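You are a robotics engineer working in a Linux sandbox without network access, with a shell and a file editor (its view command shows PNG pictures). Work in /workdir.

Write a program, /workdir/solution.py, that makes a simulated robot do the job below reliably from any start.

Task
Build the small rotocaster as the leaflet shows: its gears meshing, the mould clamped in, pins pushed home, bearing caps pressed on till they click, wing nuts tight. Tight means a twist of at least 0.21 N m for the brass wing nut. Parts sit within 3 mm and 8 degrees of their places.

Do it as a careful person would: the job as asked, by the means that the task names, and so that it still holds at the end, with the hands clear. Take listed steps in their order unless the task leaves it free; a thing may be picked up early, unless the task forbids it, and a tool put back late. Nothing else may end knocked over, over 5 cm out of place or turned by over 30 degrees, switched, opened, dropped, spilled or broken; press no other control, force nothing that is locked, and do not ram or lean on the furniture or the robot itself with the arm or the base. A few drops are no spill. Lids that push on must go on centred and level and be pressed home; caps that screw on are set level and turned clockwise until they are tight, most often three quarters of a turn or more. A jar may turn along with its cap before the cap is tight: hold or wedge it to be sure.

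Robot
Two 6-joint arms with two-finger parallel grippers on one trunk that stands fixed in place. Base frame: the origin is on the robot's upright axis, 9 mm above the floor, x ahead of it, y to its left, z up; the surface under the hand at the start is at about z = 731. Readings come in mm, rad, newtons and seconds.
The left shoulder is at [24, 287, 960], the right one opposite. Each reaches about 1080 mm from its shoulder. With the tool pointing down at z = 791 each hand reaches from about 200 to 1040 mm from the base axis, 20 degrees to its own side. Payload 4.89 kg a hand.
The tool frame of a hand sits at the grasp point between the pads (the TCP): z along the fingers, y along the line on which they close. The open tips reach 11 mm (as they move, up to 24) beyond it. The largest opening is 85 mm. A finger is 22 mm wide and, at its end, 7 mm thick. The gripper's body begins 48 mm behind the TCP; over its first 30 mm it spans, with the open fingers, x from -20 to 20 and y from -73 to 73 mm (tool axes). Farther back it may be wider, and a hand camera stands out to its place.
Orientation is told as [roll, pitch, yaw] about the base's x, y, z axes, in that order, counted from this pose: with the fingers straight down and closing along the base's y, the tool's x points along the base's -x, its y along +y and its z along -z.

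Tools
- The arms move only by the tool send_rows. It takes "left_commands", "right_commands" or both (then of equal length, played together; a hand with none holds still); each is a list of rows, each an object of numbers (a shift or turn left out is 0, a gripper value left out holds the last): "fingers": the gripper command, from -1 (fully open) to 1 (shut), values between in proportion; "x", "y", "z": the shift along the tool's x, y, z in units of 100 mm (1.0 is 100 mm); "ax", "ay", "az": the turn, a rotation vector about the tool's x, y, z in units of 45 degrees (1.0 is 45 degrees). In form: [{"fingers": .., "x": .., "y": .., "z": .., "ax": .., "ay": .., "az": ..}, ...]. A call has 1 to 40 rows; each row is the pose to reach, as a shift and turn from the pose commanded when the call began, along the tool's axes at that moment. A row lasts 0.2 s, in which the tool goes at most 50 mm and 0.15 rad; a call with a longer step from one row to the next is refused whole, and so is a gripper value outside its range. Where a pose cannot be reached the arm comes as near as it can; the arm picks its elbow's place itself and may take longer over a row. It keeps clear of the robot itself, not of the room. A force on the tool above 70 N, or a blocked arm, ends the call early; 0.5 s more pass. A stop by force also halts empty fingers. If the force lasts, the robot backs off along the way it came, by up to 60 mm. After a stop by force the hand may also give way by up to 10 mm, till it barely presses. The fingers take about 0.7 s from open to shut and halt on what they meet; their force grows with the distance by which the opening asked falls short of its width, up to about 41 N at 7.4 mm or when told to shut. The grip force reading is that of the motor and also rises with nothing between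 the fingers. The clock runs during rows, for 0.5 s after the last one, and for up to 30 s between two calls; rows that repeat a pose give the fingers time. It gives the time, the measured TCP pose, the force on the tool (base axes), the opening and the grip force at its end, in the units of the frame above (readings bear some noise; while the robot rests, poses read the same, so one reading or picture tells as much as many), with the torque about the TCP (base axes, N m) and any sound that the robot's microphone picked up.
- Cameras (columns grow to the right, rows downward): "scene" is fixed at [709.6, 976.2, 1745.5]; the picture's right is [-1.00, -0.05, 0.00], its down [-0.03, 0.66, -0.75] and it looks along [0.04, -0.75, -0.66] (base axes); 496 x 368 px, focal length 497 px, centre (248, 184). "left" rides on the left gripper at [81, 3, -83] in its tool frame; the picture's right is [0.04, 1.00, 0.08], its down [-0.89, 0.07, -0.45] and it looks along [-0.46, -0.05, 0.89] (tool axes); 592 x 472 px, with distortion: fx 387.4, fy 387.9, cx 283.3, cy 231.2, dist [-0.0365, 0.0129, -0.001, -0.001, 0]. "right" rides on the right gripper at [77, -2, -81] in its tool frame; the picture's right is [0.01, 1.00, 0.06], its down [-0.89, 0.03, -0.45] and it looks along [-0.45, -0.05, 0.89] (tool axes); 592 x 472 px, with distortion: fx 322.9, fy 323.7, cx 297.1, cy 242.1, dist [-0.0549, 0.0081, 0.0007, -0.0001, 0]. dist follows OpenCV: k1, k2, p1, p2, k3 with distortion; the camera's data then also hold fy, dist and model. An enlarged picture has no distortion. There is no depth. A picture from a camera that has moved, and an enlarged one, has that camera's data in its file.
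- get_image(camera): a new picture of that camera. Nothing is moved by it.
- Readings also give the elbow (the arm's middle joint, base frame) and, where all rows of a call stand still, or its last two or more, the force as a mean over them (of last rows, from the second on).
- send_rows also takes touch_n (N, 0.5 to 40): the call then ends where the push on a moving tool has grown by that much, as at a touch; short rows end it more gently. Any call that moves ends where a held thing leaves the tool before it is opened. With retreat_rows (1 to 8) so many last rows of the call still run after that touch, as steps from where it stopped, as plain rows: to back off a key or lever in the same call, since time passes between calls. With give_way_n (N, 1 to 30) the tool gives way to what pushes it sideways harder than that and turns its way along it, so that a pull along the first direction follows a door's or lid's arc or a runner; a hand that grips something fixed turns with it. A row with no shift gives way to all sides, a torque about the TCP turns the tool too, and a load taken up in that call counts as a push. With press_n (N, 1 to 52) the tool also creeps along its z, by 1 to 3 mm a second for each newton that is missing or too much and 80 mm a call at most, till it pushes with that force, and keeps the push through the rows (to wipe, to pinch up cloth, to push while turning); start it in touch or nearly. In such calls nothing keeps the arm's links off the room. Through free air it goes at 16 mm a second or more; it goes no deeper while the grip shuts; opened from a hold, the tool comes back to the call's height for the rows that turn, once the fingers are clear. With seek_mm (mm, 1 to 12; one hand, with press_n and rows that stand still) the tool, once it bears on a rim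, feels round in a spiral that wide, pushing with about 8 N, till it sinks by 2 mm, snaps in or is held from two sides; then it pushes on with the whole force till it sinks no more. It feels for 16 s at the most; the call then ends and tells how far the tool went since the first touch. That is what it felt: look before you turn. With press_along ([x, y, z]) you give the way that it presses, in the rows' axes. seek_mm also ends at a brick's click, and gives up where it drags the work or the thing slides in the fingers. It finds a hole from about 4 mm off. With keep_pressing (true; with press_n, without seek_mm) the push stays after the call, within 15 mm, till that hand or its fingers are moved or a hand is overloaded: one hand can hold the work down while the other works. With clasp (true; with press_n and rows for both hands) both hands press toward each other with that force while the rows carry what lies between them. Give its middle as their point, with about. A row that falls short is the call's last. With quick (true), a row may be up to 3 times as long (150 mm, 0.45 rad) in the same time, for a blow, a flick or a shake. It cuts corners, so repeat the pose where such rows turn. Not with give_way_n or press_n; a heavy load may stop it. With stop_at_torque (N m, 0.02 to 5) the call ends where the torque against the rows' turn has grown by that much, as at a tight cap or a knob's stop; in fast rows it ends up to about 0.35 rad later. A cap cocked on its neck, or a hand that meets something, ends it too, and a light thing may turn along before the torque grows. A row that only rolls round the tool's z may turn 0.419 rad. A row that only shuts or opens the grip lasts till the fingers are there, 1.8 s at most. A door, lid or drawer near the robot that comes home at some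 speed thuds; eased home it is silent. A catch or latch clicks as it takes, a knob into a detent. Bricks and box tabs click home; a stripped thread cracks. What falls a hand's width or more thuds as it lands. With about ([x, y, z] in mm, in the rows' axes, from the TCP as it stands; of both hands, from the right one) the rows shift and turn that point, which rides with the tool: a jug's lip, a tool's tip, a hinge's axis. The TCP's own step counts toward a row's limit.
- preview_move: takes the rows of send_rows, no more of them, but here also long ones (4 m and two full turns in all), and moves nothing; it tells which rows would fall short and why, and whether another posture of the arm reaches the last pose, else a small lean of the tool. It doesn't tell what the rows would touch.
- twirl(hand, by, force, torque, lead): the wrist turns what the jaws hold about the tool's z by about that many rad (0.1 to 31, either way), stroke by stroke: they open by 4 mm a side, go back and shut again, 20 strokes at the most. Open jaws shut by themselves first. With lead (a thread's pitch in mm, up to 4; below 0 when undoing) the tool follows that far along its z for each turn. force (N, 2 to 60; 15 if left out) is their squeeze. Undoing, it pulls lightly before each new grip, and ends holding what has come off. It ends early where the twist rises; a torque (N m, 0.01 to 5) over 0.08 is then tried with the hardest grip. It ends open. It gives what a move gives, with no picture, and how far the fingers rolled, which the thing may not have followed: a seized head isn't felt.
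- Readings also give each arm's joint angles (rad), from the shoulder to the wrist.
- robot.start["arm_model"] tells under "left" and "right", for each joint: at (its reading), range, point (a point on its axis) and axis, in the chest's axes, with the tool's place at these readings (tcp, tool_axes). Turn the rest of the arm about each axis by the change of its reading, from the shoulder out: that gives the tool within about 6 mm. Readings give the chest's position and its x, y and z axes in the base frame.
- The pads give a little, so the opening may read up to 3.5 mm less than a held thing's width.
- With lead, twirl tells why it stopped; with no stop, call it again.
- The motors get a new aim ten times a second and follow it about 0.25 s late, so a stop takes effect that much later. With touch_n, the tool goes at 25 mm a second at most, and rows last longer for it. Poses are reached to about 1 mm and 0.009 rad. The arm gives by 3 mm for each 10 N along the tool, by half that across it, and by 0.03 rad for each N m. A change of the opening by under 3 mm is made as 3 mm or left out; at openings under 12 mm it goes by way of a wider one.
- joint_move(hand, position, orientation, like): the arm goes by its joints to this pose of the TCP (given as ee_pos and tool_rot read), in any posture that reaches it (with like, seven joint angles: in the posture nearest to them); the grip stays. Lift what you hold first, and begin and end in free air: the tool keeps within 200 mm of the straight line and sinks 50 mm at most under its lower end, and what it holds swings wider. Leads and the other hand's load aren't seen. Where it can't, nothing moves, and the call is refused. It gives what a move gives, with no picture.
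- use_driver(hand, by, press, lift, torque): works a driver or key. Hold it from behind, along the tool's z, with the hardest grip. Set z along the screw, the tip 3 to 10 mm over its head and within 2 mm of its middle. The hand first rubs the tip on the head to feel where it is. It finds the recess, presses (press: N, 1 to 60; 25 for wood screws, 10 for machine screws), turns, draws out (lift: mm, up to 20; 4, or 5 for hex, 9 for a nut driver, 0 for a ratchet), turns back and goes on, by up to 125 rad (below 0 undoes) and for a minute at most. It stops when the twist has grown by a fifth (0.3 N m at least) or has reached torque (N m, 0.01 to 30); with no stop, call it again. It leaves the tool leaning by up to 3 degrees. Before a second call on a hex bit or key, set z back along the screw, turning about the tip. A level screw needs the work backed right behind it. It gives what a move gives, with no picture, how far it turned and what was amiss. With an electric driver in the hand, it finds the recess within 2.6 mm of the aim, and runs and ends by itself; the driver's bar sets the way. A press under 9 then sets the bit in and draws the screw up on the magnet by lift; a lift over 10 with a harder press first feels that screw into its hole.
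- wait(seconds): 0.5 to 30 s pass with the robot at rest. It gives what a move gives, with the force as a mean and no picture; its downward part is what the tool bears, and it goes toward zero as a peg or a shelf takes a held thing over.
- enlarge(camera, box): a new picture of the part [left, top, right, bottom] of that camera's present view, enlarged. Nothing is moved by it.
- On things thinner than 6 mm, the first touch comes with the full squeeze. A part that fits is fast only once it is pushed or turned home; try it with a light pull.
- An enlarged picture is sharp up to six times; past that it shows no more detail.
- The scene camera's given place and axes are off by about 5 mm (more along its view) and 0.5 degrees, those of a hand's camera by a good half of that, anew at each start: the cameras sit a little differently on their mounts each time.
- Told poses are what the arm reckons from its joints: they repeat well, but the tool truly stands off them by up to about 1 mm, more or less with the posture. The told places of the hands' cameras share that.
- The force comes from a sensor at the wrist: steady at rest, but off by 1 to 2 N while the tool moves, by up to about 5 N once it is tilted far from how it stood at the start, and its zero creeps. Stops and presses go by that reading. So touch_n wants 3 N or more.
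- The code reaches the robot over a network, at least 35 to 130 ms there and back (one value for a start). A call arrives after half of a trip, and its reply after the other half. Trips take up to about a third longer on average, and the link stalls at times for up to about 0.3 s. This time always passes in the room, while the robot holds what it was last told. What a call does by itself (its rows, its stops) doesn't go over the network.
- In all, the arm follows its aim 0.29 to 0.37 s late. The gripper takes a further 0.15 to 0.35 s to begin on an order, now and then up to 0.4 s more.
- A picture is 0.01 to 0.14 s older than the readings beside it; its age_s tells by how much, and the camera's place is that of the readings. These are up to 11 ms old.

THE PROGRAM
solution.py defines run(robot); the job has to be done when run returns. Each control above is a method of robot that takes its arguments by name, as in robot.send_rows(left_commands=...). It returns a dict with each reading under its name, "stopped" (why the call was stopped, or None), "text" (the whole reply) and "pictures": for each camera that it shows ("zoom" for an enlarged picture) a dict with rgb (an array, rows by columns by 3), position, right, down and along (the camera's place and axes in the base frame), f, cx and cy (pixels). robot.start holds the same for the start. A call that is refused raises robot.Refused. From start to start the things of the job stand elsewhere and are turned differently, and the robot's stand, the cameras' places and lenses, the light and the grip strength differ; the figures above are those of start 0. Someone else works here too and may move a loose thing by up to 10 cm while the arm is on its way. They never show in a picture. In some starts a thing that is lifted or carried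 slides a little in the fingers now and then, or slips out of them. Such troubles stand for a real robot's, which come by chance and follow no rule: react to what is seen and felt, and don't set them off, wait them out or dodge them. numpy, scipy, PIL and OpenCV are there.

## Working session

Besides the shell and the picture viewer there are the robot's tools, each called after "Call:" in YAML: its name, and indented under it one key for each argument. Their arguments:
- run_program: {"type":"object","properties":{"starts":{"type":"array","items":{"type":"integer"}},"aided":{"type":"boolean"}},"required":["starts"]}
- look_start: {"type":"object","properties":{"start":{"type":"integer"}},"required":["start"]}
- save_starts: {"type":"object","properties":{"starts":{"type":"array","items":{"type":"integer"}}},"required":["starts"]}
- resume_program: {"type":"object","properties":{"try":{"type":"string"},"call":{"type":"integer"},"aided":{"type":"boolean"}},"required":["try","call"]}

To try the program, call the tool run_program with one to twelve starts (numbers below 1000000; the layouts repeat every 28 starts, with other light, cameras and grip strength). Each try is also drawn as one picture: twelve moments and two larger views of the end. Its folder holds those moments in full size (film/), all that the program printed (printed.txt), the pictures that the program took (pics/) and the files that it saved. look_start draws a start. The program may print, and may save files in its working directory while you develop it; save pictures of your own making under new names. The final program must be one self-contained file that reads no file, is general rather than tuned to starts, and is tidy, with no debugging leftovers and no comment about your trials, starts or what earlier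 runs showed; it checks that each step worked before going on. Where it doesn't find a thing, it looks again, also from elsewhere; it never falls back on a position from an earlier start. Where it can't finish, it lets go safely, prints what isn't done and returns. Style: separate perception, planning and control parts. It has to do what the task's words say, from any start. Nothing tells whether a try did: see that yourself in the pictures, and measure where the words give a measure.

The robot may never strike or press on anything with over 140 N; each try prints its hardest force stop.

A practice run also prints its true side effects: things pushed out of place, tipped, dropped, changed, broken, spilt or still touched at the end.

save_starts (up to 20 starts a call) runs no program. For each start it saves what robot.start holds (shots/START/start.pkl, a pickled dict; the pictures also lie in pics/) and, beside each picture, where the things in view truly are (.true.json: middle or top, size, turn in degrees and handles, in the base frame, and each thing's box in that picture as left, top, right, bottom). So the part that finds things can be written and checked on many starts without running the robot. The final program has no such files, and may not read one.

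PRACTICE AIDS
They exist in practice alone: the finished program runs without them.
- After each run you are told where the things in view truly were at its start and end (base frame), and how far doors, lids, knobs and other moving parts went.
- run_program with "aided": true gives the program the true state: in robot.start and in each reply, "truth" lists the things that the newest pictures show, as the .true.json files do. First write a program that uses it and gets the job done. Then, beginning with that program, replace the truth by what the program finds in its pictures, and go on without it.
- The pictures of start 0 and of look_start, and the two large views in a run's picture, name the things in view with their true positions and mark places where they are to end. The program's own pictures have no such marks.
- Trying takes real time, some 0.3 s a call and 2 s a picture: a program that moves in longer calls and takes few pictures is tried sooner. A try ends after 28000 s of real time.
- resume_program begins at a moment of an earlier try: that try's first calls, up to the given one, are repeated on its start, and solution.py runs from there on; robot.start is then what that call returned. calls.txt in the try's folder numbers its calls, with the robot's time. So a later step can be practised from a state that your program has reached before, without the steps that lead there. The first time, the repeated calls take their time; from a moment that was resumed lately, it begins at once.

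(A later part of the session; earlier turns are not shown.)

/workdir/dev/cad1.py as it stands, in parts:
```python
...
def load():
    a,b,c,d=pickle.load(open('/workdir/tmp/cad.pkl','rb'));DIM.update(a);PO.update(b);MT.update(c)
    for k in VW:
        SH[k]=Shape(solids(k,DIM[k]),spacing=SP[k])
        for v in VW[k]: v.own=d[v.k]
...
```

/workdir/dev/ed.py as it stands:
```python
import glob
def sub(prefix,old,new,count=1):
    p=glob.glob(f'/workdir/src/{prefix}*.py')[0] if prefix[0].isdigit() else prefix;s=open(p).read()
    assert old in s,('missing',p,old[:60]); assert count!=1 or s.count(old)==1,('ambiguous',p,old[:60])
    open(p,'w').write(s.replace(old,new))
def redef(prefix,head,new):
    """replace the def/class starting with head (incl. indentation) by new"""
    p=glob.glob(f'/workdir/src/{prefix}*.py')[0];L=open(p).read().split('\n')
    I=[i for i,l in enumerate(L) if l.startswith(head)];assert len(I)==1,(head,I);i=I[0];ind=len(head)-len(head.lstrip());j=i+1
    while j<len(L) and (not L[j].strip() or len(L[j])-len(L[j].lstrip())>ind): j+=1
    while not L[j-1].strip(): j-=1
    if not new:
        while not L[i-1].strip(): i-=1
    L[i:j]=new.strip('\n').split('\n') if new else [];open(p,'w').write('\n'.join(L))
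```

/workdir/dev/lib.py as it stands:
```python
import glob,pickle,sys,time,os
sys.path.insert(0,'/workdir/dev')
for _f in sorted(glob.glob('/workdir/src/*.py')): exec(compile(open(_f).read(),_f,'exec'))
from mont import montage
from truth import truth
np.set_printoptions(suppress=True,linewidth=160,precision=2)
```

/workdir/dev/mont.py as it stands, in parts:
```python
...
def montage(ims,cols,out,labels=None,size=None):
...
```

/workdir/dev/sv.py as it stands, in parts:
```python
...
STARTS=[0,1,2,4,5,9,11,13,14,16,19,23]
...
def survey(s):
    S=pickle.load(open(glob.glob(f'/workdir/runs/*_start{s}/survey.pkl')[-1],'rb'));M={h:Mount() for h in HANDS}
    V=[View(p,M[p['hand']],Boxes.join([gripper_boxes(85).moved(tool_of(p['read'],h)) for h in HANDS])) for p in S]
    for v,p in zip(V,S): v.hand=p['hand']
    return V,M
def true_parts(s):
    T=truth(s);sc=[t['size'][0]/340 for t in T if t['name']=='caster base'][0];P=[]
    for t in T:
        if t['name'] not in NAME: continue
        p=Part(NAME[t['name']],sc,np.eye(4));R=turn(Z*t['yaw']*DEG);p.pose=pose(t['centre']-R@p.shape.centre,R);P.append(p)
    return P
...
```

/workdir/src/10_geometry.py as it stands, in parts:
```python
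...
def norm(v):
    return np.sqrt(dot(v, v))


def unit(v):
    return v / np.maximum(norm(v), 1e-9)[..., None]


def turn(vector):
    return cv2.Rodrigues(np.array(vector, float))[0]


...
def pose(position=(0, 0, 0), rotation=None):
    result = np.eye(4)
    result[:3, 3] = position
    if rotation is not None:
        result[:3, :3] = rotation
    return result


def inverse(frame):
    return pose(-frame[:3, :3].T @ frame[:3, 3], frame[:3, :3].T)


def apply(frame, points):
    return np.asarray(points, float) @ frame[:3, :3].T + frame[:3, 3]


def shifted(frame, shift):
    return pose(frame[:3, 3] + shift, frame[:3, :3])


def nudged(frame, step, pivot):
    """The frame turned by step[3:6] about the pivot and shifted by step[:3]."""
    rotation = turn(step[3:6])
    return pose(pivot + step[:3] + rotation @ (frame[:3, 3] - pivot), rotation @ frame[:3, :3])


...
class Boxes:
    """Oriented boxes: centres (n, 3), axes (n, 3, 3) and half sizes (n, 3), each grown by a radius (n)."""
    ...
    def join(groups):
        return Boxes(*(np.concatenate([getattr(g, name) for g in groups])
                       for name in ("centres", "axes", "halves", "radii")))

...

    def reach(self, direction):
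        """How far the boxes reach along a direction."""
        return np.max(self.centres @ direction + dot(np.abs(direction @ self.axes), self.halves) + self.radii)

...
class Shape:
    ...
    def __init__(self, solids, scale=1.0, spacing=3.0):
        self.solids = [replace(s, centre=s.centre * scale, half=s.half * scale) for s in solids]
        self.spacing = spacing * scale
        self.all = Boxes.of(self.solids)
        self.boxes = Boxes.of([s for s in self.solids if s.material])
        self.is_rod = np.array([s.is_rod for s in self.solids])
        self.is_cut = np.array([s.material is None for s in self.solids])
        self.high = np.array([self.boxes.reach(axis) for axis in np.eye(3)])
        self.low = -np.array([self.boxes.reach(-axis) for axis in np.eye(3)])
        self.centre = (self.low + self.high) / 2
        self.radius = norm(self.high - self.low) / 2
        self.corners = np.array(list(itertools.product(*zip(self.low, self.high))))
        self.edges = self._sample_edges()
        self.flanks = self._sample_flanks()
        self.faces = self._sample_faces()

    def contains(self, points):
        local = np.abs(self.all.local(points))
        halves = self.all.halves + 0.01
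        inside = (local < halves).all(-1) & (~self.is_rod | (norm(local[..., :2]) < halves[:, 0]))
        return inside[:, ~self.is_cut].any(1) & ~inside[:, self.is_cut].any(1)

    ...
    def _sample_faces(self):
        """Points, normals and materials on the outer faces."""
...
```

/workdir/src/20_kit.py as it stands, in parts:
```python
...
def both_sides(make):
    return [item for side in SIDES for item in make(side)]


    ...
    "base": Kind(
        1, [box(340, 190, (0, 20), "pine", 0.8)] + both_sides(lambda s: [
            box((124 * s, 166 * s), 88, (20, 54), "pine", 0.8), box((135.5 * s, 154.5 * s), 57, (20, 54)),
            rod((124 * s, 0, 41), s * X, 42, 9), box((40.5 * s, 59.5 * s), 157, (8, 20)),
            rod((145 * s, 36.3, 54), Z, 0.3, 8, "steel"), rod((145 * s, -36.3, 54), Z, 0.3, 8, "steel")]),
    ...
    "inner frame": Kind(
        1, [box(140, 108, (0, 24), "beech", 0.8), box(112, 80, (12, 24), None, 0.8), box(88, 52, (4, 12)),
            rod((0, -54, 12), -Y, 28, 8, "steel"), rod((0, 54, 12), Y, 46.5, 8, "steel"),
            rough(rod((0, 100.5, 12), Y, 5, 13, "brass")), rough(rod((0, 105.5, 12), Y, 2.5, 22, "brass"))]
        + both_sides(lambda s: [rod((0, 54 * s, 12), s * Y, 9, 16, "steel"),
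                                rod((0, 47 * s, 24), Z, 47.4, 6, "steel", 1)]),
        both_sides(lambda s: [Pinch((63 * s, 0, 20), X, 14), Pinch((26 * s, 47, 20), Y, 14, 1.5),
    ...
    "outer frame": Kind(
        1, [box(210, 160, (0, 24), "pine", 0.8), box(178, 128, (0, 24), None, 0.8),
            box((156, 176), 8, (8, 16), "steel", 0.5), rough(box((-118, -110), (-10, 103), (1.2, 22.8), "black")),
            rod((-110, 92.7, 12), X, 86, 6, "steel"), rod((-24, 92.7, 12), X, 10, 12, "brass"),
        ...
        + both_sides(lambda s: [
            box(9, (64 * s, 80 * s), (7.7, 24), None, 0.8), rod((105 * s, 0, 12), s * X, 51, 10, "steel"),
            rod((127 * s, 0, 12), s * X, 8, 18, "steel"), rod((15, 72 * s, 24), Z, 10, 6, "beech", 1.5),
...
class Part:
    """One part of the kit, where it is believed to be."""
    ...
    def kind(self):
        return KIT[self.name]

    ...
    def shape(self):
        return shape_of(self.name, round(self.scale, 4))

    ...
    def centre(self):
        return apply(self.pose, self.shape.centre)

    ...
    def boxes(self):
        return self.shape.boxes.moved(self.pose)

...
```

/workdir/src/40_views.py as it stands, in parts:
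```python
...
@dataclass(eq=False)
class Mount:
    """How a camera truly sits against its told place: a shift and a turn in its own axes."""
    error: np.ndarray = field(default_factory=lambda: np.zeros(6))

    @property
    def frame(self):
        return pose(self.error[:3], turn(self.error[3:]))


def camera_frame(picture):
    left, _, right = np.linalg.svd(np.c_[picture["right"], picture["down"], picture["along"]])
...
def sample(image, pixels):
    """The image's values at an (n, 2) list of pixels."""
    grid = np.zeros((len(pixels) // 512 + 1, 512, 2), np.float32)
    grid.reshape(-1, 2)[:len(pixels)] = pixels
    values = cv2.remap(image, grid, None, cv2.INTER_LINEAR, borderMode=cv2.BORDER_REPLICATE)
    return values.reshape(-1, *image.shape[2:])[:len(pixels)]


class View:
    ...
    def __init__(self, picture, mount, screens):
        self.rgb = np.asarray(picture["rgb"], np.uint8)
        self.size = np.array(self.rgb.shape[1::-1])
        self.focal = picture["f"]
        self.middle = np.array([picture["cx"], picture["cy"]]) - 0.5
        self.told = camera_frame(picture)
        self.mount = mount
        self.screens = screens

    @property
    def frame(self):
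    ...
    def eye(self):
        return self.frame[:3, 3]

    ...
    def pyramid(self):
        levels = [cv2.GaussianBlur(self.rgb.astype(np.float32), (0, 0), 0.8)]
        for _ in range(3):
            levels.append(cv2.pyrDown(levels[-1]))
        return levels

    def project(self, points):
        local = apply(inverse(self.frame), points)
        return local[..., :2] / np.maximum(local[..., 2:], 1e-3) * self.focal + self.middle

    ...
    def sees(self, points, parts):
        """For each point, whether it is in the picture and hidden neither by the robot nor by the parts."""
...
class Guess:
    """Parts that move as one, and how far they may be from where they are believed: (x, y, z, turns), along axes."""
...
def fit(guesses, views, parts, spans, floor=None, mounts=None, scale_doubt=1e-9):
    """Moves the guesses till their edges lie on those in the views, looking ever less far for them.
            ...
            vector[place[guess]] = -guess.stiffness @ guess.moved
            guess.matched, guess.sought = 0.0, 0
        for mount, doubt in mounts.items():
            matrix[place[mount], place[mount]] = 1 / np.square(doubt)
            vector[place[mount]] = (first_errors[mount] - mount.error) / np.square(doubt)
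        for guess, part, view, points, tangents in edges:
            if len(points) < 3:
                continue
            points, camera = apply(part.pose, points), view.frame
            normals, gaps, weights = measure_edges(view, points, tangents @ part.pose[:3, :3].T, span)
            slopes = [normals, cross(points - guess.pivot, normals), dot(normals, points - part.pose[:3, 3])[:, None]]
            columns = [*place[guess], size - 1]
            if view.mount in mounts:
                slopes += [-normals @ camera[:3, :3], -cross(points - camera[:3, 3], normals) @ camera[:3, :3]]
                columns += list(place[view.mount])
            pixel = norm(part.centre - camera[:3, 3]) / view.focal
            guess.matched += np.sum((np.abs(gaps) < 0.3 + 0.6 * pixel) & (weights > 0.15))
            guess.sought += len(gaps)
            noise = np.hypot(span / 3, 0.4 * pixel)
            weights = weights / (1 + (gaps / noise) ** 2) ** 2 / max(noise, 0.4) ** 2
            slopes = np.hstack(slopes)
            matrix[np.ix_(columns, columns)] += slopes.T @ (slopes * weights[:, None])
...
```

View /workdir/tmp/a.png

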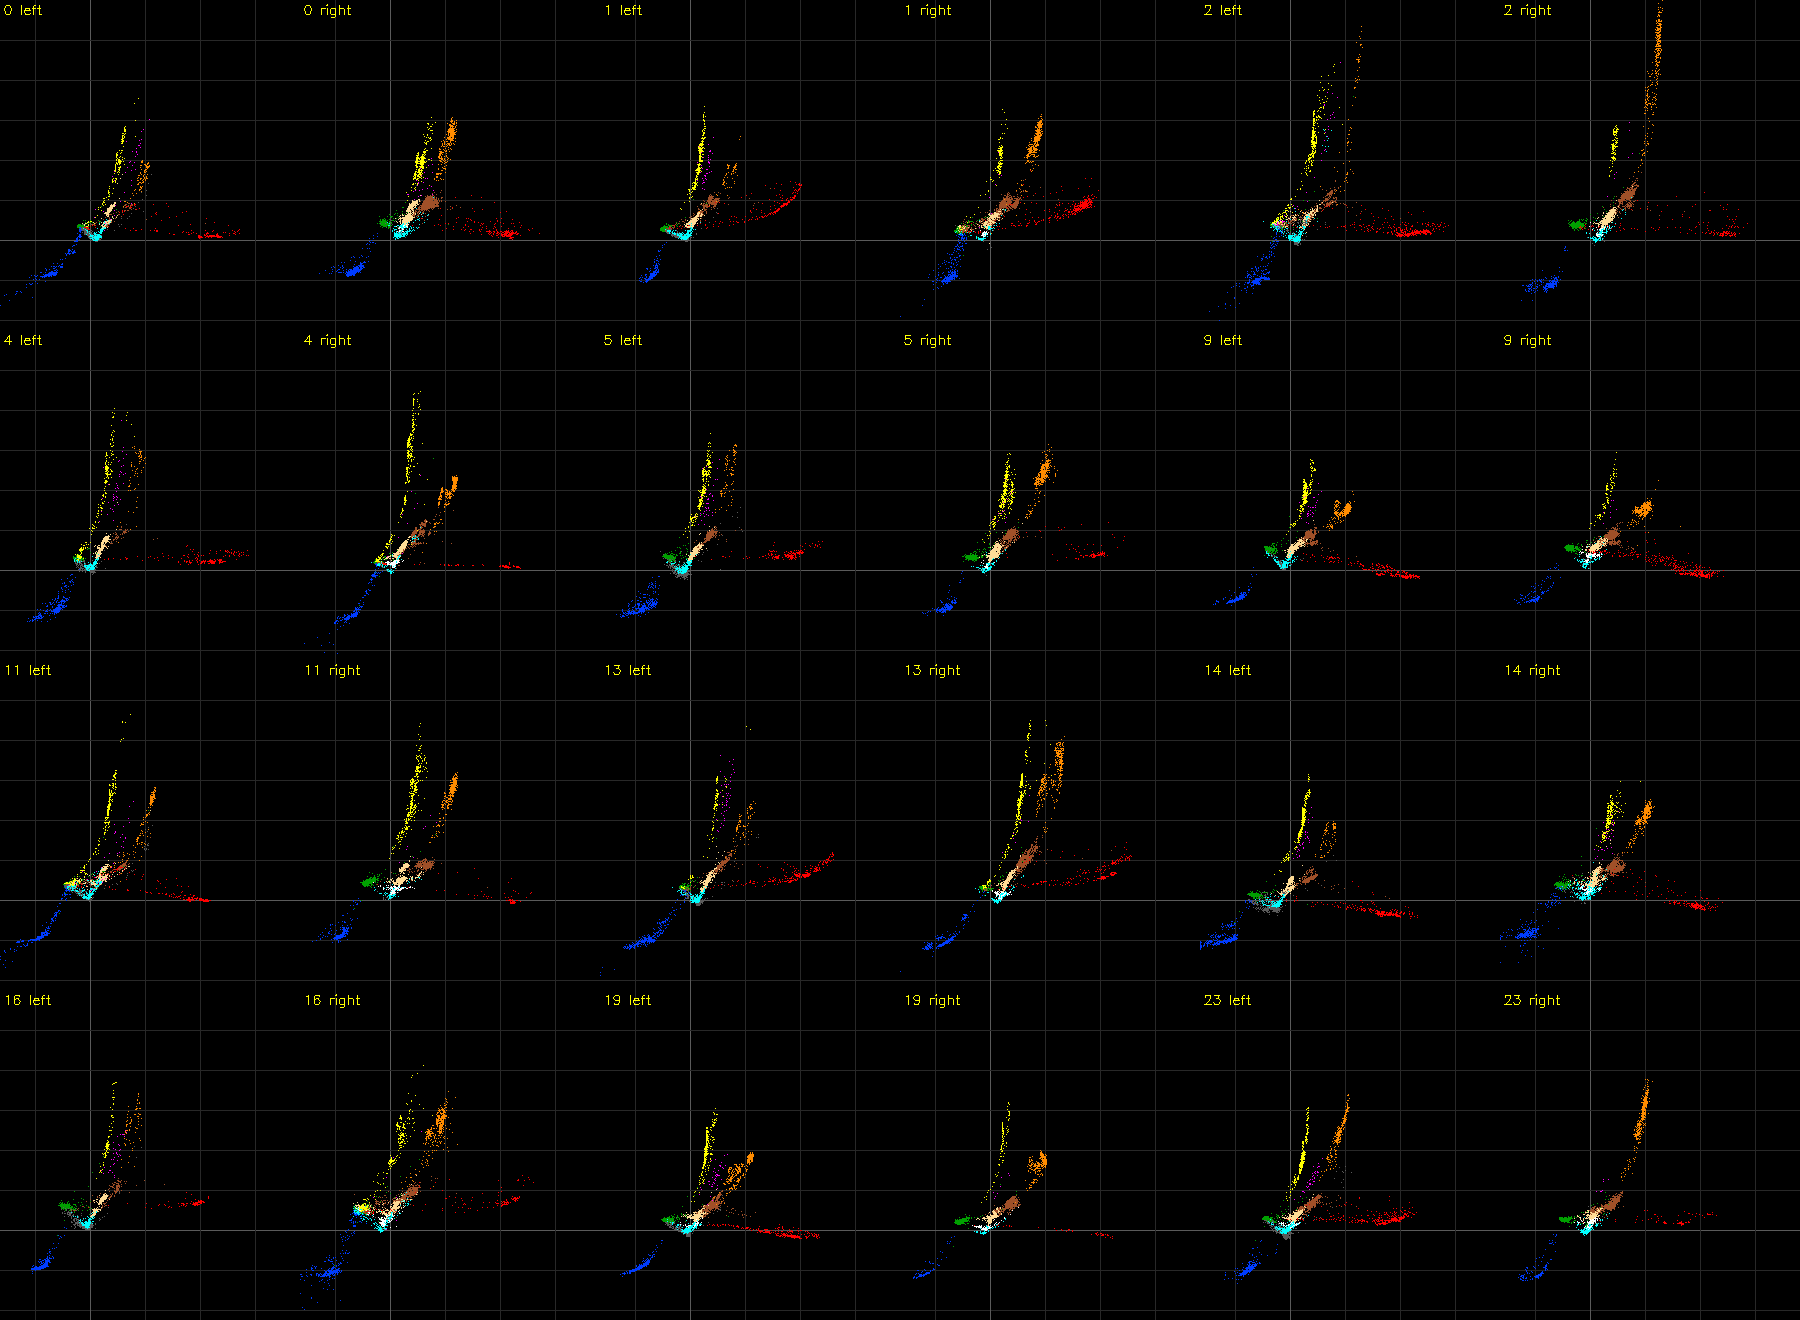

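```bash
cd /workdir/dev && cat > col2.py <<'EOF'
from sv import *
O=pickle.load(open('../tmp/col.pkl','rb'))
COL=dict(table=(0,160,0),pine=(150,220,255),beech=(40,80,160),orange=(0,140,255),red=(0,0,255),blue=(255,60,0),yellow=(0,255,255),brass=(255,0,255),white=(255,255,255),black=(90,90,90),steel=(255,255,0))
def feat(c): m=c.mean(1)+3;return np.c_[(c[:,0]-c[:,1])/m,(c[:,1]-c[:,2])/m,np.log(m)]
A={}
for s in STARTS:
    C=O[s][0];V,M=survey(s)
    for h in HANDS:
        px=np.concatenate([v.pyramid[2].reshape(-1,3) for v in V if v.hand==h]);px=px[px.max(1)<250];w=np.median(px[px.min(1)>np.percentile(px.min(1),97)],0);w/=w.mean()
        t=np.median(feat(C[h,'table','']/w),0);print(s,h,w,t,end=' | ' if h=='left' else '\n')
        for (hh,mm,n),c in C.items():
            if hh==h and len(c)>10 and (mm=='table' or s in(5,9,14,19,23) or n in('base','rest','outer frame','inner frame','mould','upright')): A.setdefault(mm,[]).extend((feat(c/w)-[0,0,t[2]])[np.random.permutation(len(c))[:300]])
ims=[]
for m,f in A.items():
    f=np.array(f);print(m,np.percentile(f,[10,50,90],axis=0).T.round(2).tolist())
    im=np.zeros((330,300,3),'u1')
    for g in np.arange(-1,3,.5):
        cv2.line(im,(int(90+g*130),0),(int(90+g*130),330),(40,40,40) if g else (90,90,90));cv2.line(im,(0,int(220-g*130)),(300,int(220-g*130)),(40,40,40) if g else (90,90,90))
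    im[np.clip((220-f[:,1]*130).astype(int),0,329),np.clip((90+f[:,0]*130).astype(int),0,299)]=COL[m];ims.append(im)
montage(ims,4,'../tmp/a.png',list(A))
EOF
python col2.py
```

```text
0 left [1.06 0.98 0.96] [-0.16  0.16  4.28] | 0 right [1.09 0.99 0.93] [-0.15  0.16  4.12]
1 left [0.99 1.02 0.98] [-0.21  0.1   4.28] | 1 right [0.97 1.03 1.  ] [-0.21  0.1   4.16]
2 left [1.07 0.98 0.95] [-0.22  0.16  4.24] | 2 right [1.06 0.98 0.96] [-0.21  0.18  4.09]
4 left [1.04 1.   0.96] [-0.15  0.1   4.34] | 4 right [1.04 1.   0.97] [-0.16  0.07  4.34]
5 left [0.97 1.02 1.01] [-0.16  0.16  4.17] | 5 right [0.98 1.02 1.  ] [-0.14  0.15  4.08]
9 left [1.01 1.05 0.94] [-0.16  0.17  4.12] | 9 right [1.02 1.04 0.94] [-0.16  0.18  4.08]
11 left [1.04 1.02 0.94] [-0.22  0.12  4.5 ] | 11 right [1.04 1.02 0.94] [-0.22  0.14  4.06]
13 left [1.06 0.97 0.97] [-0.16  0.16  4.4 ] | 13 right [1.06 0.97 0.97] [-0.16  0.16  4.3 ]
14 left [0.92 1.01 1.07] [-0.25  0.12  4.27] | 14 right [1.   1.03 0.96] [-0.23  0.12  4.12]
16 left [1.04 1.05 0.91] [-0.23  0.17  4.46] | 16 right [0.98 1.04 0.98] [-0.23  0.22  4.18]
19 left [1.02 1.   0.98] [-0.23  0.11  4.41] | 19 right [0.97 1.01 1.02] [-0.24  0.12  4.16]
23 left [1.   1.01 0.99] [-0.2   0.13  4.43] | 23 right [0.97 1.01 1.02] [-0.21  0.15  4.19]
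pine [[0.03, 0.07, 0.13], [0.11, 0.18, 0.28], [0.08, 0.69, 0.93]]
steel [[-0.08, -0.02, 0.05], [-0.05, -0.0, 0.1], [-0.08, 0.59, 0.93]]
brass [[0.09, 0.27, 0.38], [0.32, 0.6, 0.85], [-0.46, 0.02, 0.43]]
black [[-0.15, -0.03, 0.02], [-0.09, -0.04, 0.09], [-1.13, -0.53, -0.18]]
beech [[0.17, 0.25, 0.33], [0.23, 0.3, 0.39], [-0.14, 0.56, 0.79]]
table [[-0.25, -0.18, -0.12], [0.09, 0.14, 0.19], [-0.33, 0.0, 0.21]]
orange [[0.51, 0.67, 0.76], [0.46, 0.69, 0.85], [-0.27, 0.2, 0.56]]
white [[-0.01, 0.01, 0.03], [0.01, 0.03, 0.08], [0.34, 0.91, 1.17]]
red [[0.54, 1.01, 1.2], [-0.11, -0.03, 0.12], [-0.6, 0.16, 0.35]]
blue [[-0.42, -0.33, -0.26], [-0.67, -0.58, -0.43], [-0.62, 0.24, 0.41]]
yellow [[0.13, 0.22, 0.3], [0.57, 0.72, 0.86], [-0.29, 0.55, 0.74]]
```

View /workdir/tmp/a.png

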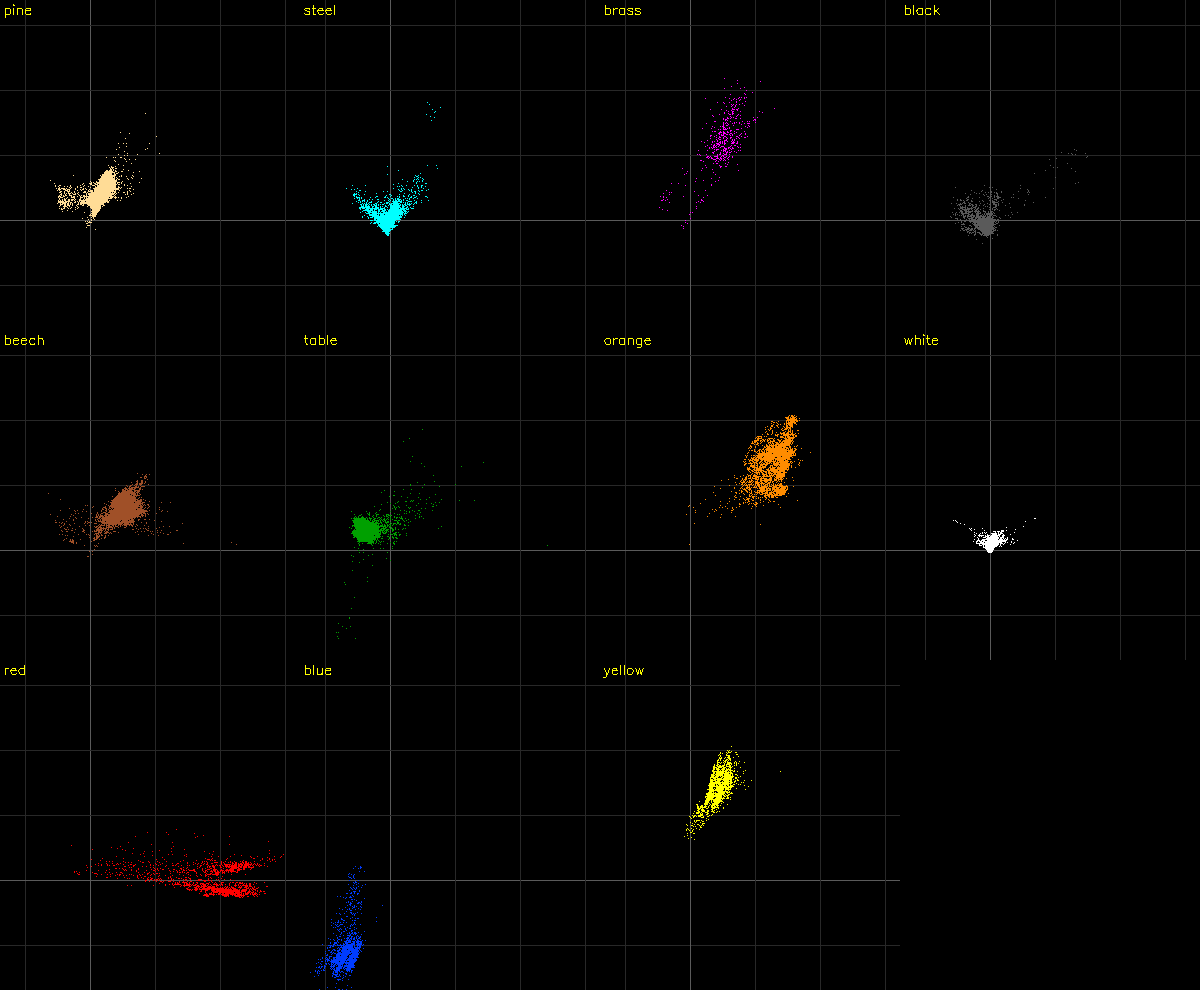

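```bash
cd /workdir/dev && python - <<'EOF'
from ed import *
sub('20','''[box(140, 108, (0, 24), "beech", 0.8), box(112, 80, (12, 24), None, 0.8), box(88, 52, (4, 12)),''','''[box(140, 108, (0, 12), "beech", 0.8), box(88, 52, (4, 12)),''')
sub('20','''        + both_sides(lambda s: [rod((0, 54 * s, 12), s * Y, 9, 16, "steel"),
                                rod((0, 47 * s, 24), Z, 47.4, 6, "steel", 1)]),''','''        + both_sides(lambda s: [
            box(140, (40 * s, 54 * s), (12, 24), "beech", 0.8), box((56 * s, 70 * s), 80, (12, 24), "beech", 0.8),
            rod((0, 54 * s, 12), s * Y, 9, 16, "steel"), rod((0, 47 * s, 24), Z, 47.4, 6, "steel", 1)]),''')
sub('20','''[box(210, 160, (0, 24), "pine", 0.8), box(178, 128, (0, 24), None, 0.8),
            box((156''','''[box((156''')
sub('20','''            box(9, (64 * s, 80 * s), (7.7, 24), None, 0.8),''','''            box(210, (64 * s, 80 * s), (0, 24), "pine", 0.8), box((89 * s, 105 * s), 128, (0, 24), "pine", 0.8),
            box(9, (64 * s, 80 * s), (7.7, 24), None, 0.8),''')
sub('10','''        self.faces = self._sample_faces()
''','''        self.faces = self._sample_faces()
        materials, counts = np.unique(self.faces[2], return_counts=True)
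        self.material = str(materials[counts.argmax()])
''')
sub('10','''    def reach(self, direction):''','''    @property
    def corners(self):
        signs = np.array(list(itertools.product((-1, 1), repeat=3)))
        return self.centres[:, None] + (signs * (self.halves + self.radii[:, None])[:, None]) @ self.axes.mT

    def reach(self, direction):''')
sub('10','''    def contains(self, points):
        local = np.abs(self.all.local(points))
        halves = self.all.halves + 0.01
        inside = (local < halves).all(-1) & (~self.is_rod | (norm(local[..., :2]) < halves[:, 0]))
        return inside[:, ~self.is_cut].any(1) & ~inside[:, self.is_cut].any(1)''','''    def contains(self, points, material=None):
        local = np.abs(self.all.local(points))
        halves = self.all.halves + 0.01
        inside = (local < halves).all(-1) & (~self.is_rod | (norm(local[..., :2]) < halves[:, 0]))
        counted = [s.material == material for s in self.solids] if material else ~self.is_cut
        return inside[:, counted].any(1) & ~inside[:, self.is_cut].any(1)''')
s=open('../src/40_views.py').read()
s=s.replace('class Mount:','class Camera:').replace('''"""How a camera truly sits against its told place: a shift and a turn in its own axes."""''','''"""What is learnt of a camera: its shift and turn from its told place, and how it shows white and the table."""''')
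s=s.replace('''np.zeros(6))

    @property''','''np.zeros(6))
    white: np.ndarray = None
    table: np.ndarray = None

    @property''')
s=s.replace('points, camera = apply','points, frame = apply').replace('camera[:3','frame[:3').replace('mounts','cameras').replace('Mounts','Cameras').replace('mount','camera')
s=s.replace('''        self.screens = screens
''','''        self.screens = screens
        self.likenesses = {}
''')
open('../src/40_views.py','w').write(s)
sub('sv.py','Mount()','Camera()')
EOF
cat > ../src/45_search.py <<'EOF'
# ======================================================================================================================
# Perception: colours, finding the parts and mapping the table
# ======================================================================================================================

# Each material's tints lie about a line in (red less green, green less blue): its ends, its width, and the least
# and most lightness against the table's.
TINTS = {
    "pine": ((0.04, 0.12), (0.14, 0.31), 0.07, -0.6, 9), "beech": ((0.2, 0.26), (0.36, 0.42), 0.1, -1, 9),
    "steel": ((0, -0.02), (0, 0.05), 0.08, -0.5, 9), "white": ((0, 0), (0.01, 0.04), 0.07, -0.1, 9),
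    "black": ((-0.03, -0.06), (-0.02, 0), 0.09, -9, 0.05), "brass": ((0.08, 0.42), (0.38, 0.9), 0.16, -9, 9),
    "orange": ((0.55, 0.45), (0.78, 1), 0.17, -9, 9), "yellow": ((0.14, 0.55), (0.28, 0.95), 0.14, -0.7, 9),
    "red": ((0.7, 0), (1.5, 0.03), 0.25, -9, 9), "blue": ((-0.27, -0.35), (-0.42, -0.75), 0.2, -9, 9),
}


def tints(colours):
    lightness = colours.mean(-1) + 3
    red, green, blue = np.moveaxis(colours, -1, 0) / lightness
    return np.stack([red - green, green - blue, np.log(lightness)], -1)


def learn_colours(camera, views):
    """Takes white from the lightest pixels and the table's colour from the greenish ones."""
    colours = np.concatenate([view.pyramid[2].reshape(-1, 3) for view in views if view.camera is camera])
    colours = colours[colours.max(1) < 250]
    white = np.median(colours[colours.min(1) >= np.percentile(colours.min(1), 97)], 0)
    camera.white = white / white.mean()
    seen = tints(colours / camera.white)
    greenness = seen[:, 1] - 3 * seen[:, 0]
    camera.table = np.median(seen[greenness > np.percentile(greenness, 60)], 0)


def likeness(colours, camera, material):
    """How well colours go with a material, from 0 to 1."""
    seen = tints(colours / camera.white)
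    start, end, width, darkest, lightest = TINTS.get(material, (0.7 * camera.table[:2], 1.3 * camera.table[:2], 0.07, -9, 9))
    offset, line = seen[..., :2] - np.float32(start), np.float32(end) - np.float32(start)
    offset -= np.clip(offset @ line / (line @ line), 0, 1)[..., None] * line
    lightness = seen[..., 2] - camera.table[2]
    misfit = dot(offset, offset) / width ** 2 + ((lightness - np.clip(lightness, darkest, lightest)) / 0.25) ** 2
    return 1 / (1 + misfit ** 2)


def likeness_image(view, material):
    if material not in view.likenesses:
        view.likenesses[material] = np.uint8(255 * likeness(view.pyramid[0], view.camera, material))
    return view.likenesses[material].astype(np.float32) / 255


def colour_match(part, views, parts):
    """How well the part's faces in view show their materials, the small ones counting for more than their area."""
    points, normals, materials = part.shape.faces
    points, normals = apply(part.pose, points + 0.3 * normals), normals @ part.pose[:3, :3].T
    values = {material: [] for material in set(materials)}
    for view in views:
        seen = dot(normals, unit(view.eye - points)) > 0.3
        seen[seen] = view.sees(points[seen], {part, *parts})
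        colours = sample(view.pyramid[0], view.project(points[seen]))
        for material in set(materials[seen]):
            values[material].extend(likeness(colours[materials[seen] == material], view.camera, material))
    groups = [group for group in values.values() if group]
    return np.average([np.mean(g) for g in groups], weights=np.sqrt([len(g) for g in groups])) if groups else 0.0


def open_pixels(view, parts):
    """A mask of the pixels that show neither the robot nor one of the parts."""
    mask = np.ones(view.rgb.shape[:2], np.float32)
    corners = Boxes.join([view.screens] + [part.boxes for part in parts]).corners
    ahead = apply(inverse(view.frame), corners)[..., 2] > 15
    for pixels, keep in zip(view.project(corners), ahead):
        if keep.sum() > 3:
            cv2.fillConvexPoly(mask, cv2.convexHull(np.int32(pixels[keep].round())), 0)
    return cv2.erode(mask, np.ones((5, 5)))


@dataclass
class Grid:
    """Square cells over a level area; rows run along x and columns along y."""
    low: np.ndarray
    high: np.ndarray
    cell: float

    @property
    def size(self):
        return tuple(int(n) for n in (self.high - self.low) / self.cell)

    def position(self, index):
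        return self.low + self.cell * np.asarray(index, float)

    def index(self, points):
        return np.int32(np.round((points[..., :2] - self.low) / self.cell))

    def warp(self, view, image, height):
        """The image as it falls on the grid at a height."""
        optics = np.array([[view.focal, 0, view.middle[0]], [0, view.focal, view.middle[1]], [0, 0, 1]])
        plane = np.array([[0, self.cell, self.low[0]], [self.cell, 0, self.low[1]], [0, 0, height], [0, 0, 1]])
        mapping = optics @ inverse(view.frame)[:3] @ plane
        warped = cv2.warpPerspective(image, mapping, self.size[::-1], flags=cv2.INTER_LINEAR | cv2.WARP_INVERSE_MAP)
        rows, columns = np.ogrid[:self.size[0], :self.size[1]]
        return warped * (mapping[2, 0] * columns + mapping[2, 1] * rows + mapping[2, 2] > 0)


def laid_down(part, rotation, position):
    """The part turned as given, with its middle over a position and its lowest point at that height."""
    frame = pose(position - rotation @ part.shape.centre, rotation)
    return part.at(shifted(frame, (position[2] + part.at(frame).boxes.reach(-Z)) * Z))


def stencil(part, cell):
    """The height of the part's broadest top, and a kernel that favours its cut there and an empty rim around it."""
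    points, normals, materials = part.shape.faces
    tops = (normals @ part.pose[2, :3] > 0.9) & (materials == part.shape.material)
    height = np.median(apply(part.pose, points[tops if tops.mean() > 0.03 else slice(None)])[:, 2]) - 1.5
    rim = int(np.clip(part.shape.radius / 5, 6, 14) / cell) + 1
    steps = np.arange(-int(part.shape.radius / cell) - rim, int(part.shape.radius / cell) + rim + 1) * cell
    plane = np.stack(np.meshgrid(steps, steps, [height], indexing="ij"), -1).reshape(-1, 3)
    inside = np.float32(part.shape.contains(apply(inverse(part.pose), plane), part.shape.material))
    inside = inside.reshape(len(steps), -1)
    around = cv2.dilate(inside, cv2.getStructuringElement(cv2.MORPH_ELLIPSE, (2 * rim + 1,) * 2)) - inside
    return height, inside / inside.sum() - 0.8 * around / around.sum()


def likely_places(blank, attitude, floor, area, masks):
    """Yields (score, part) for the best places of a part in one attitude, by where all views show its material."""
    grid = Grid(*area, max(1.5, 0.75 * blank.kind.spacing))
    height, kernel = stencil(laid_down(blank, attitude, floor * Z), grid.cell)
    count = sum(grid.warp(view, mask, height) for view, mask in masks.items())
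    total = sum(grid.warp(view, mask * np.log1p(5 * likeness_image(view, blank.shape.material)), height)
                for view, mask in masks.items())
    shown = np.expm1(total / (count + 0.1)) / 5
    best, best_yaw = np.zeros((2, *grid.size), np.float32)
    for yaw in np.arange(0, 360, 4 if blank.shape.radius > 55 else 10):
        spin = cv2.getRotationMatrix2D((len(kernel) // 2,) * 2, float(yaw), 1)
        scores = cv2.filter2D(shown, -1, cv2.warpAffine(kernel, spin, kernel.shape), borderType=cv2.BORDER_CONSTANT)
        best_yaw[scores > best] = yaw * DEG
        best = np.maximum(best, scores)
    for _ in range(2 + 2 * blank.kind.count):
        peak = np.unravel_index(best.argmax(), best.shape)
        if best[peak] > 0.2:
            yield best[peak], laid_down(blank, turn(best_yaw[peak] * Z) @ attitude, np.r_[grid.position(peak), floor])
        cv2.circle(best, (int(peak[1]), int(peak[0])), int(max(15, blank.shape.radius / 3) / grid.cell), 0, -1)


def quarter_turns(part):
    """The part turned about the upright line through the middle of its main material."""
    points, _, materials = part.shape.faces
    middle = apply(part.pose, points[materials == part.shape.material].mean(0))
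    return [part.at(nudged(part.pose, np.r_[0, 0, 0, k * np.pi / 2 * Z], middle)) for k in range(4)]


def facing(views, part):
    """The views in whose pictures the part falls."""
    return [view for view in views if view.sees(np.r_[part.corners, part.centre[None]], []).any()]


def find(name, scale, floor, area, views, known, attitudes=(np.eye(3),), rough_start=False):
    """The parts of one kind that the views show in an area besides the known ones, as (quality, part), best first."""
    masks = {view: open_pixels(view, known) for view in views}
    blank = Part(name, scale, np.eye(4))
    places = [place for attitude in attitudes for place in likely_places(blank, attitude, floor, area, masks)]
    found = []
    for _, part in sorted(places, key=lambda place: -place[0])[:8]:
        useful = facing(views, part)
        part = max(quarter_turns(part), key=lambda turned: colour_match(turned, useful, known))
        guess = Guess([part], (10, 10, 10 if rough_start else 0.2, 1e-4, 1e-4, 0.3))
        fit([guess], useful, known, (12, 10, 8) * rough_start + (6, 5, 4, 3, 2, 1.5, 1.5),
            scale_doubt=0.02 if rough_start else 1e-9)
        found.append((guess.agreement * colour_match(part, useful, known), part))
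    return sorted(found, key=lambda entry: -entry[0])


class TableMap:
    """Where the table is bare, and boxes around whatever else stands on it besides the parts."""

    def __init__(self, area, floor, views, parts):
        self.grid = Grid(*area, 5.0)
        bare = np.max([self.grid.warp(view, likeness_image(view, "table"), floor) for view in views], 0) > 0.5
        seen = np.max([self.grid.warp(view, open_pixels(view, parts), floor) for view in views], 0) > 0.5
        _, labels, stats, _ = cv2.connectedComponentsWithStats(
            cv2.morphologyEx(np.uint8(bare), cv2.MORPH_OPEN, np.ones((5, 5))))
        outline = cv2.convexHull(cv2.findNonZero(np.uint8(labels == 1 + stats[1:, cv2.CC_STAT_AREA].argmax())))
        self.top = cv2.fillConvexPoly(np.zeros(bare.shape, np.uint8), outline, 1)
        strange = cv2.morphologyEx(np.uint8(self.top & seen & ~bare & ~self.covered(parts, 30)), cv2.MORPH_OPEN,
                                   np.ones((5, 5)))
        self.room = cv2.distanceTransform(self.top & ~strange, cv2.DIST_L2, 3) * self.grid.cell
        self.strangers = list(self._boxes_around(strange, floor))

    def covered(self, parts, margin):
        mask = np.zeros(self.grid.size, np.uint8)
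        for part in parts:
            cv2.fillConvexPoly(mask, cv2.convexHull(self.grid.index(part.corners)[:, ::-1].copy()), 1)
        return cv2.distanceTransform(1 - mask, cv2.DIST_L2, 3) * self.grid.cell <= margin

    def _boxes_around(self, mask, floor, strip=8):
        for column in range(0, mask.shape[1], strip):
            for left, top, width, height, _ in cv2.connectedComponentsWithStats(mask[:, column:column + strip])[2][1:]:
                low = self.grid.position((top - 0.5, column + left - 0.5))
                high = low + self.grid.cell * np.array([height, width])
                yield box((low[0], high[0]), (low[1], high[1]), (floor, floor + min(320, 1.5 * (high[0] - low[0]))))

    def room_at(self, points):
        """The least distance of the points from the table's edge and from strange things."""
        rows, columns = np.clip(self.grid.index(points), 0, np.subtract(self.grid.size, 1)).T
        return self.room[rows, columns].min()
EOF
cat > det1.py <<'EOF'
from sv import *
cv2.setNumThreads(1)
AREA=(np.array([450.,-950]),np.array([1350.,950]))
ims=[]
for s in (list(map(int,sys.argv[1:])) or STARTS):
    t0=time.time();V,M=survey(s);T=true_parts(s)
    for c in M.values(): learn_colours(c,V)
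    R=[e for sc in(.95,1.03) for e in find('base',sc,740,AREA,V,[],rough_start=True)[:1]];q,b=max(R,key=lambda e:e[0])
    P=[b];print(s,'base',[round(e[0],2) for e in R],round(b.scale,3),round(T[0].scale,3),b.pose[2,3].round(1))
    txt=''
    for n,k in KIT.items():
        if n=='base': continue
        if n=='mould':
            fit([Guess([p],[5,5,5,1e-4,1e-4,.1]) for p in P],V,P,[6,4,3,2,1.5,1.5],cameras={m:[3,3,3,.006,.006,.006] for m in M.values()},scale_doubt=.01)
        R=find(n,b.scale,b.pose[2,3],AREA,V,P);A=[]
        for q,p in R:
            if all(norm(p.centre-o.centre)>12 for _,o in A): A.append((q,p))
        P+=[p for q,p in A[:k.count]]
        txt+=f'{n}:'+' '.join(f"{q:.2f}"+(f"({min([norm(p.centre-t.centre) for t in T if t.name==n] or [-1]):.0f})" if i<k.count else '') for i,(q,p) in enumerate(A[:k.count+1]))+' | '
    tm=TableMap(AREA,b.pose[2,3],V,P)
    print('  ',txt,round(time.time()-t0))
    im=np.dstack([np.uint8(np.clip(tm.room,0,100)+60*tm.top)]*3);im=cv2.resize(im,None,fx=1.6,fy=1.6)
    for B,c in [(p.boxes,(0,255,255)) for p in P]+[(Boxes.of(tm.strangers),(0,0,255))]:
        for C in B.corners: cv2.polylines(im,[cv2.convexHull(np.int32((C[:,1::-1]-AREA[0][::-1])/5*1.6))],True,c)
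    ims.append(im[::-1,::-1])
montage(ims,3,'../tmp/a.png')
EOF
export OMP_NUM_THREADS=1 OPENBLAS_NUM_THREADS=1; python det1.py
```

```text
0 base [np.float64(0.39), np.float64(0.23)] 0.956 0.974 737.0
   rest:0.33(10) 0.25(7) 0.19 | upright:0.39(9) 0.19(571) 0.19 | inner frame:0.37(6) 0.14 | outer frame:0.33(6) 0.08 | mould:0.51(14) 0.13 | clamp bar:0.77(14) 0.59 | crank:0.39(14) 0.14 | long cap:0.67(14) 0.59(14) 0.34 | short cap:0.54(14) 0.33(14) 0.17 | pin:0.55(14) 0.28(15) | wing nut:0.64(-1) 0.23(-1) 0.22 |  18
1 base [np.float64(0.47), np.float64(0.23)] 0.929 0.941 739.8
   rest:0.71(5) 0.67(6) 0.36 | upright:0.45(4) 0.39(7) 0.21 | inner frame:0.45(6) 0.32 | outer frame:0.50(4) 0.09 | mould:0.82(2) 0.44 | clamp bar:0.96(3) 0.55 | crank:0.66(3) 0.13 | long cap:0.90(2) 0.86(3) 0.38 | short cap:0.95(2) 0.85(2) 0.29 | pin:0.58(2) 0.56(3) 0.07 | wing nut:0.90(-1) 0.77(-1) 0.42 |  17
2 base [np.float64(0.48), np.float64(0.34)] 0.971 0.976 732.9
   rest:0.40(8) 0.21(27) 0.18 | upright:0.48(3) 0.44(6) 0.22 | inner frame:0.34(2) 0.14 | outer frame:0.57(7) 0.16 | mould:0.73(4) 0.43 | clamp bar:0.64(4) 0.40 | crank:0.66(4) 0.18 | long cap:0.92(4) 0.50(4) 0.41 | short cap:0.76(3) 0.56(4) 0.19 | pin:0.60(4) 0.60(4) 0.13 | wing nut:0.43(-1) 0.31(-1) 0.27 |  18
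4 base [np.float64(0.77), np.float64(0.33)] 0.978 0.976 739.6
   rest:0.92(4) 0.74(5) 0.51 | upright:0.87(5) 0.85(5) 0.15 | inner frame:0.77(5) 0.31 | outer frame:0.52(5) 0.25 | mould:0.79(4) 0.22 | clamp bar:0.97(5) 0.52 | crank:0.65(5) 0.20 | long cap:0.63(5) 0.54(5) 0.28 | short cap:0.77(5) 0.69(5) 0.22 | pin:0.36(4) 0.32(4) 0.08 | wing nut:0.65(-1) 0.53(-1) 0.07 |  17
5 base [np.float64(0.73), np.float64(0.35)] 0.954 0.947 741.3
   rest:0.76(7) 0.64(7) 0.36 | upright:0.46(7) 0.36(7) 0.22 | inner frame:0.57(7) 0.28 | outer frame:0.64(7) 0.14 | mould:0.87(2) 0.38 | clamp bar:0.96(1) 0.56 | crank:0.68(1) 0.22 | long cap:0.93(2) 0.91(1) 0.43 | short cap:0.90(2) 0.82(2) 0.21 | pin:0.76(1) 0.72(1) 0.11 | wing nut:0.76(-1) 0.70(-1) 0.11 |  17
9 base [np.float64(0.56), np.float64(0.64)] 0.999 0.997 740.4
   rest:0.37(3) 0.36(1) 0.19 | upright:0.67(1) 0.48(6) 0.17 | inner frame:0.36(2) 0.20 | outer frame:0.70(1) 0.14 | mould:0.78(1) 0.39 | clamp bar:0.97(1) 0.58 | crank:0.78(1) 0.25 | long cap:0.95(1) 0.95(1) 0.44 | short cap:0.89(1) 0.87(1) 0.24 | pin:0.73(1) 0.65(1) 0.12 | wing nut:0.77(-1) 0.75(-1) 0.30 |  17
11 base [np.float64(0.68), np.float64(0.39)] 0.972 0.968 737.6
   rest:0.40(5) 0.30(6) 0.21 | upright:0.10(402) 0.07(523) 0.07 | inner frame:0.17(716) 0.09 | outer frame:0.65(10) 0.13 | mould:0.78(6) 0.36 | clamp bar:0.50(2) 0.22 | crank:0.67(2) 0.13 | long cap:0.78(2) 0.63(3) 0.40 | short cap:0.79(2) 0.65(7) 0.27 | pin:0.80(2) 0.52(3) 0.09 | wing nut:0.91(-1) 0.70(-1) 0.30 |  17
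13 base [np.float64(0.67), np.float64(0.27)] 0.936 0.932 745.9
   rest:0.69(4) 0.23(14) 0.22 | upright:0.77(5) 0.32(4) 0.20 | inner frame:0.35(8) 0.14 | outer frame:0.63(7) 0.21 | mould:0.83(2) 0.37 | clamp bar:0.90(1) 0.55 | crank:0.69(2) 0.20 | long cap:0.96(2) 0.95(2) 0.37 | short cap:0.95(2) 0.90(2) 0.31 | pin:0.70(2) 0.66(2) 0.15 | wing nut:0.87(-1) 0.73(-1) 0.35 |  17
14 base [np.float64(0.35), np.float64(0.53)] 1.045 1.044 737.6
   rest:0.68(3) 0.63(3) 0.32 | upright:0.43(4) 0.34(113) 0.26 | inner frame:0.72(5) 0.14 | outer frame:0.35(2) 0.08 | mould:0.80(3) 0.39 | clamp bar:0.66(3) 0.18 | crank:0.66(2) 0.19 | long cap:0.92(2) 0.92(3) 0.38 | short cap:0.92(2) 0.89(3) 0.27 | pin:0.71(2) 0.71(3) 0.13 | wing nut:0.69(-1) 0.60(-1) 0.43 |  17
16 base [np.float64(0.51), np.float64(0.26)] 0.929 0.929 746.6
   rest:0.25(4) 0.19(39) 0.18 | upright:0.49(6) 0.17(271) 0.12 | inner frame:0.50(7) 0.14 | outer frame:0.50(2) | mould:0.66(5) 0.34 | clamp bar:0.74(4) 0.47 | crank:0.59(3) 0.11 | long cap:0.64(5) 0.60(4) 0.22 | short cap:0.83(4) 0.68(4) 0.26 | pin:0.56(4) 0.41(5) 0.10 | wing nut:0.76(-1) 0.62(-1) 0.12 |  15
19 base [np.float64(0.34), np.float64(0.75)] 1.003 1.0 747.6
   rest:0.57(3) 0.45(3) 0.26 | upright:0.55(4) 0.34(7) 0.22 | inner frame:0.34(2) 0.10 | outer frame:0.64(2) 0.17 | mould:0.73(3) 0.34 | clamp bar:0.92(2) 0.53 | crank:0.53(3) | long cap:0.97(2) 0.96(2) 0.47 | short cap:0.92(2) 0.85(1) 0.31 | pin:0.83(3) 0.81(3) 0.16 | wing nut:0.83(-1) 0.72(-1) 0.17 |  18
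23 base [np.float64(0.37), np.float64(0.49)] 0.997 0.997 741.0
   rest:0.43(2) 0.31(4) 0.25 | upright:0.78(2) 0.49(6) 0.19 | inner frame:0.62(3) 0.33 | outer frame:0.48(4) 0.09 | mould:0.73(2) 0.19 | clamp bar:0.90(2) 0.52 | crank:0.61(2) 0.21 | long cap:0.94(1) 0.94(2) 0.44 | short cap:0.93(2) 0.92(2) 0.27 | pin:0.80(2) 0.78(2) 0.17 | wing nut:0.72(-1) 0.64(-1) 0.20 |  18
```

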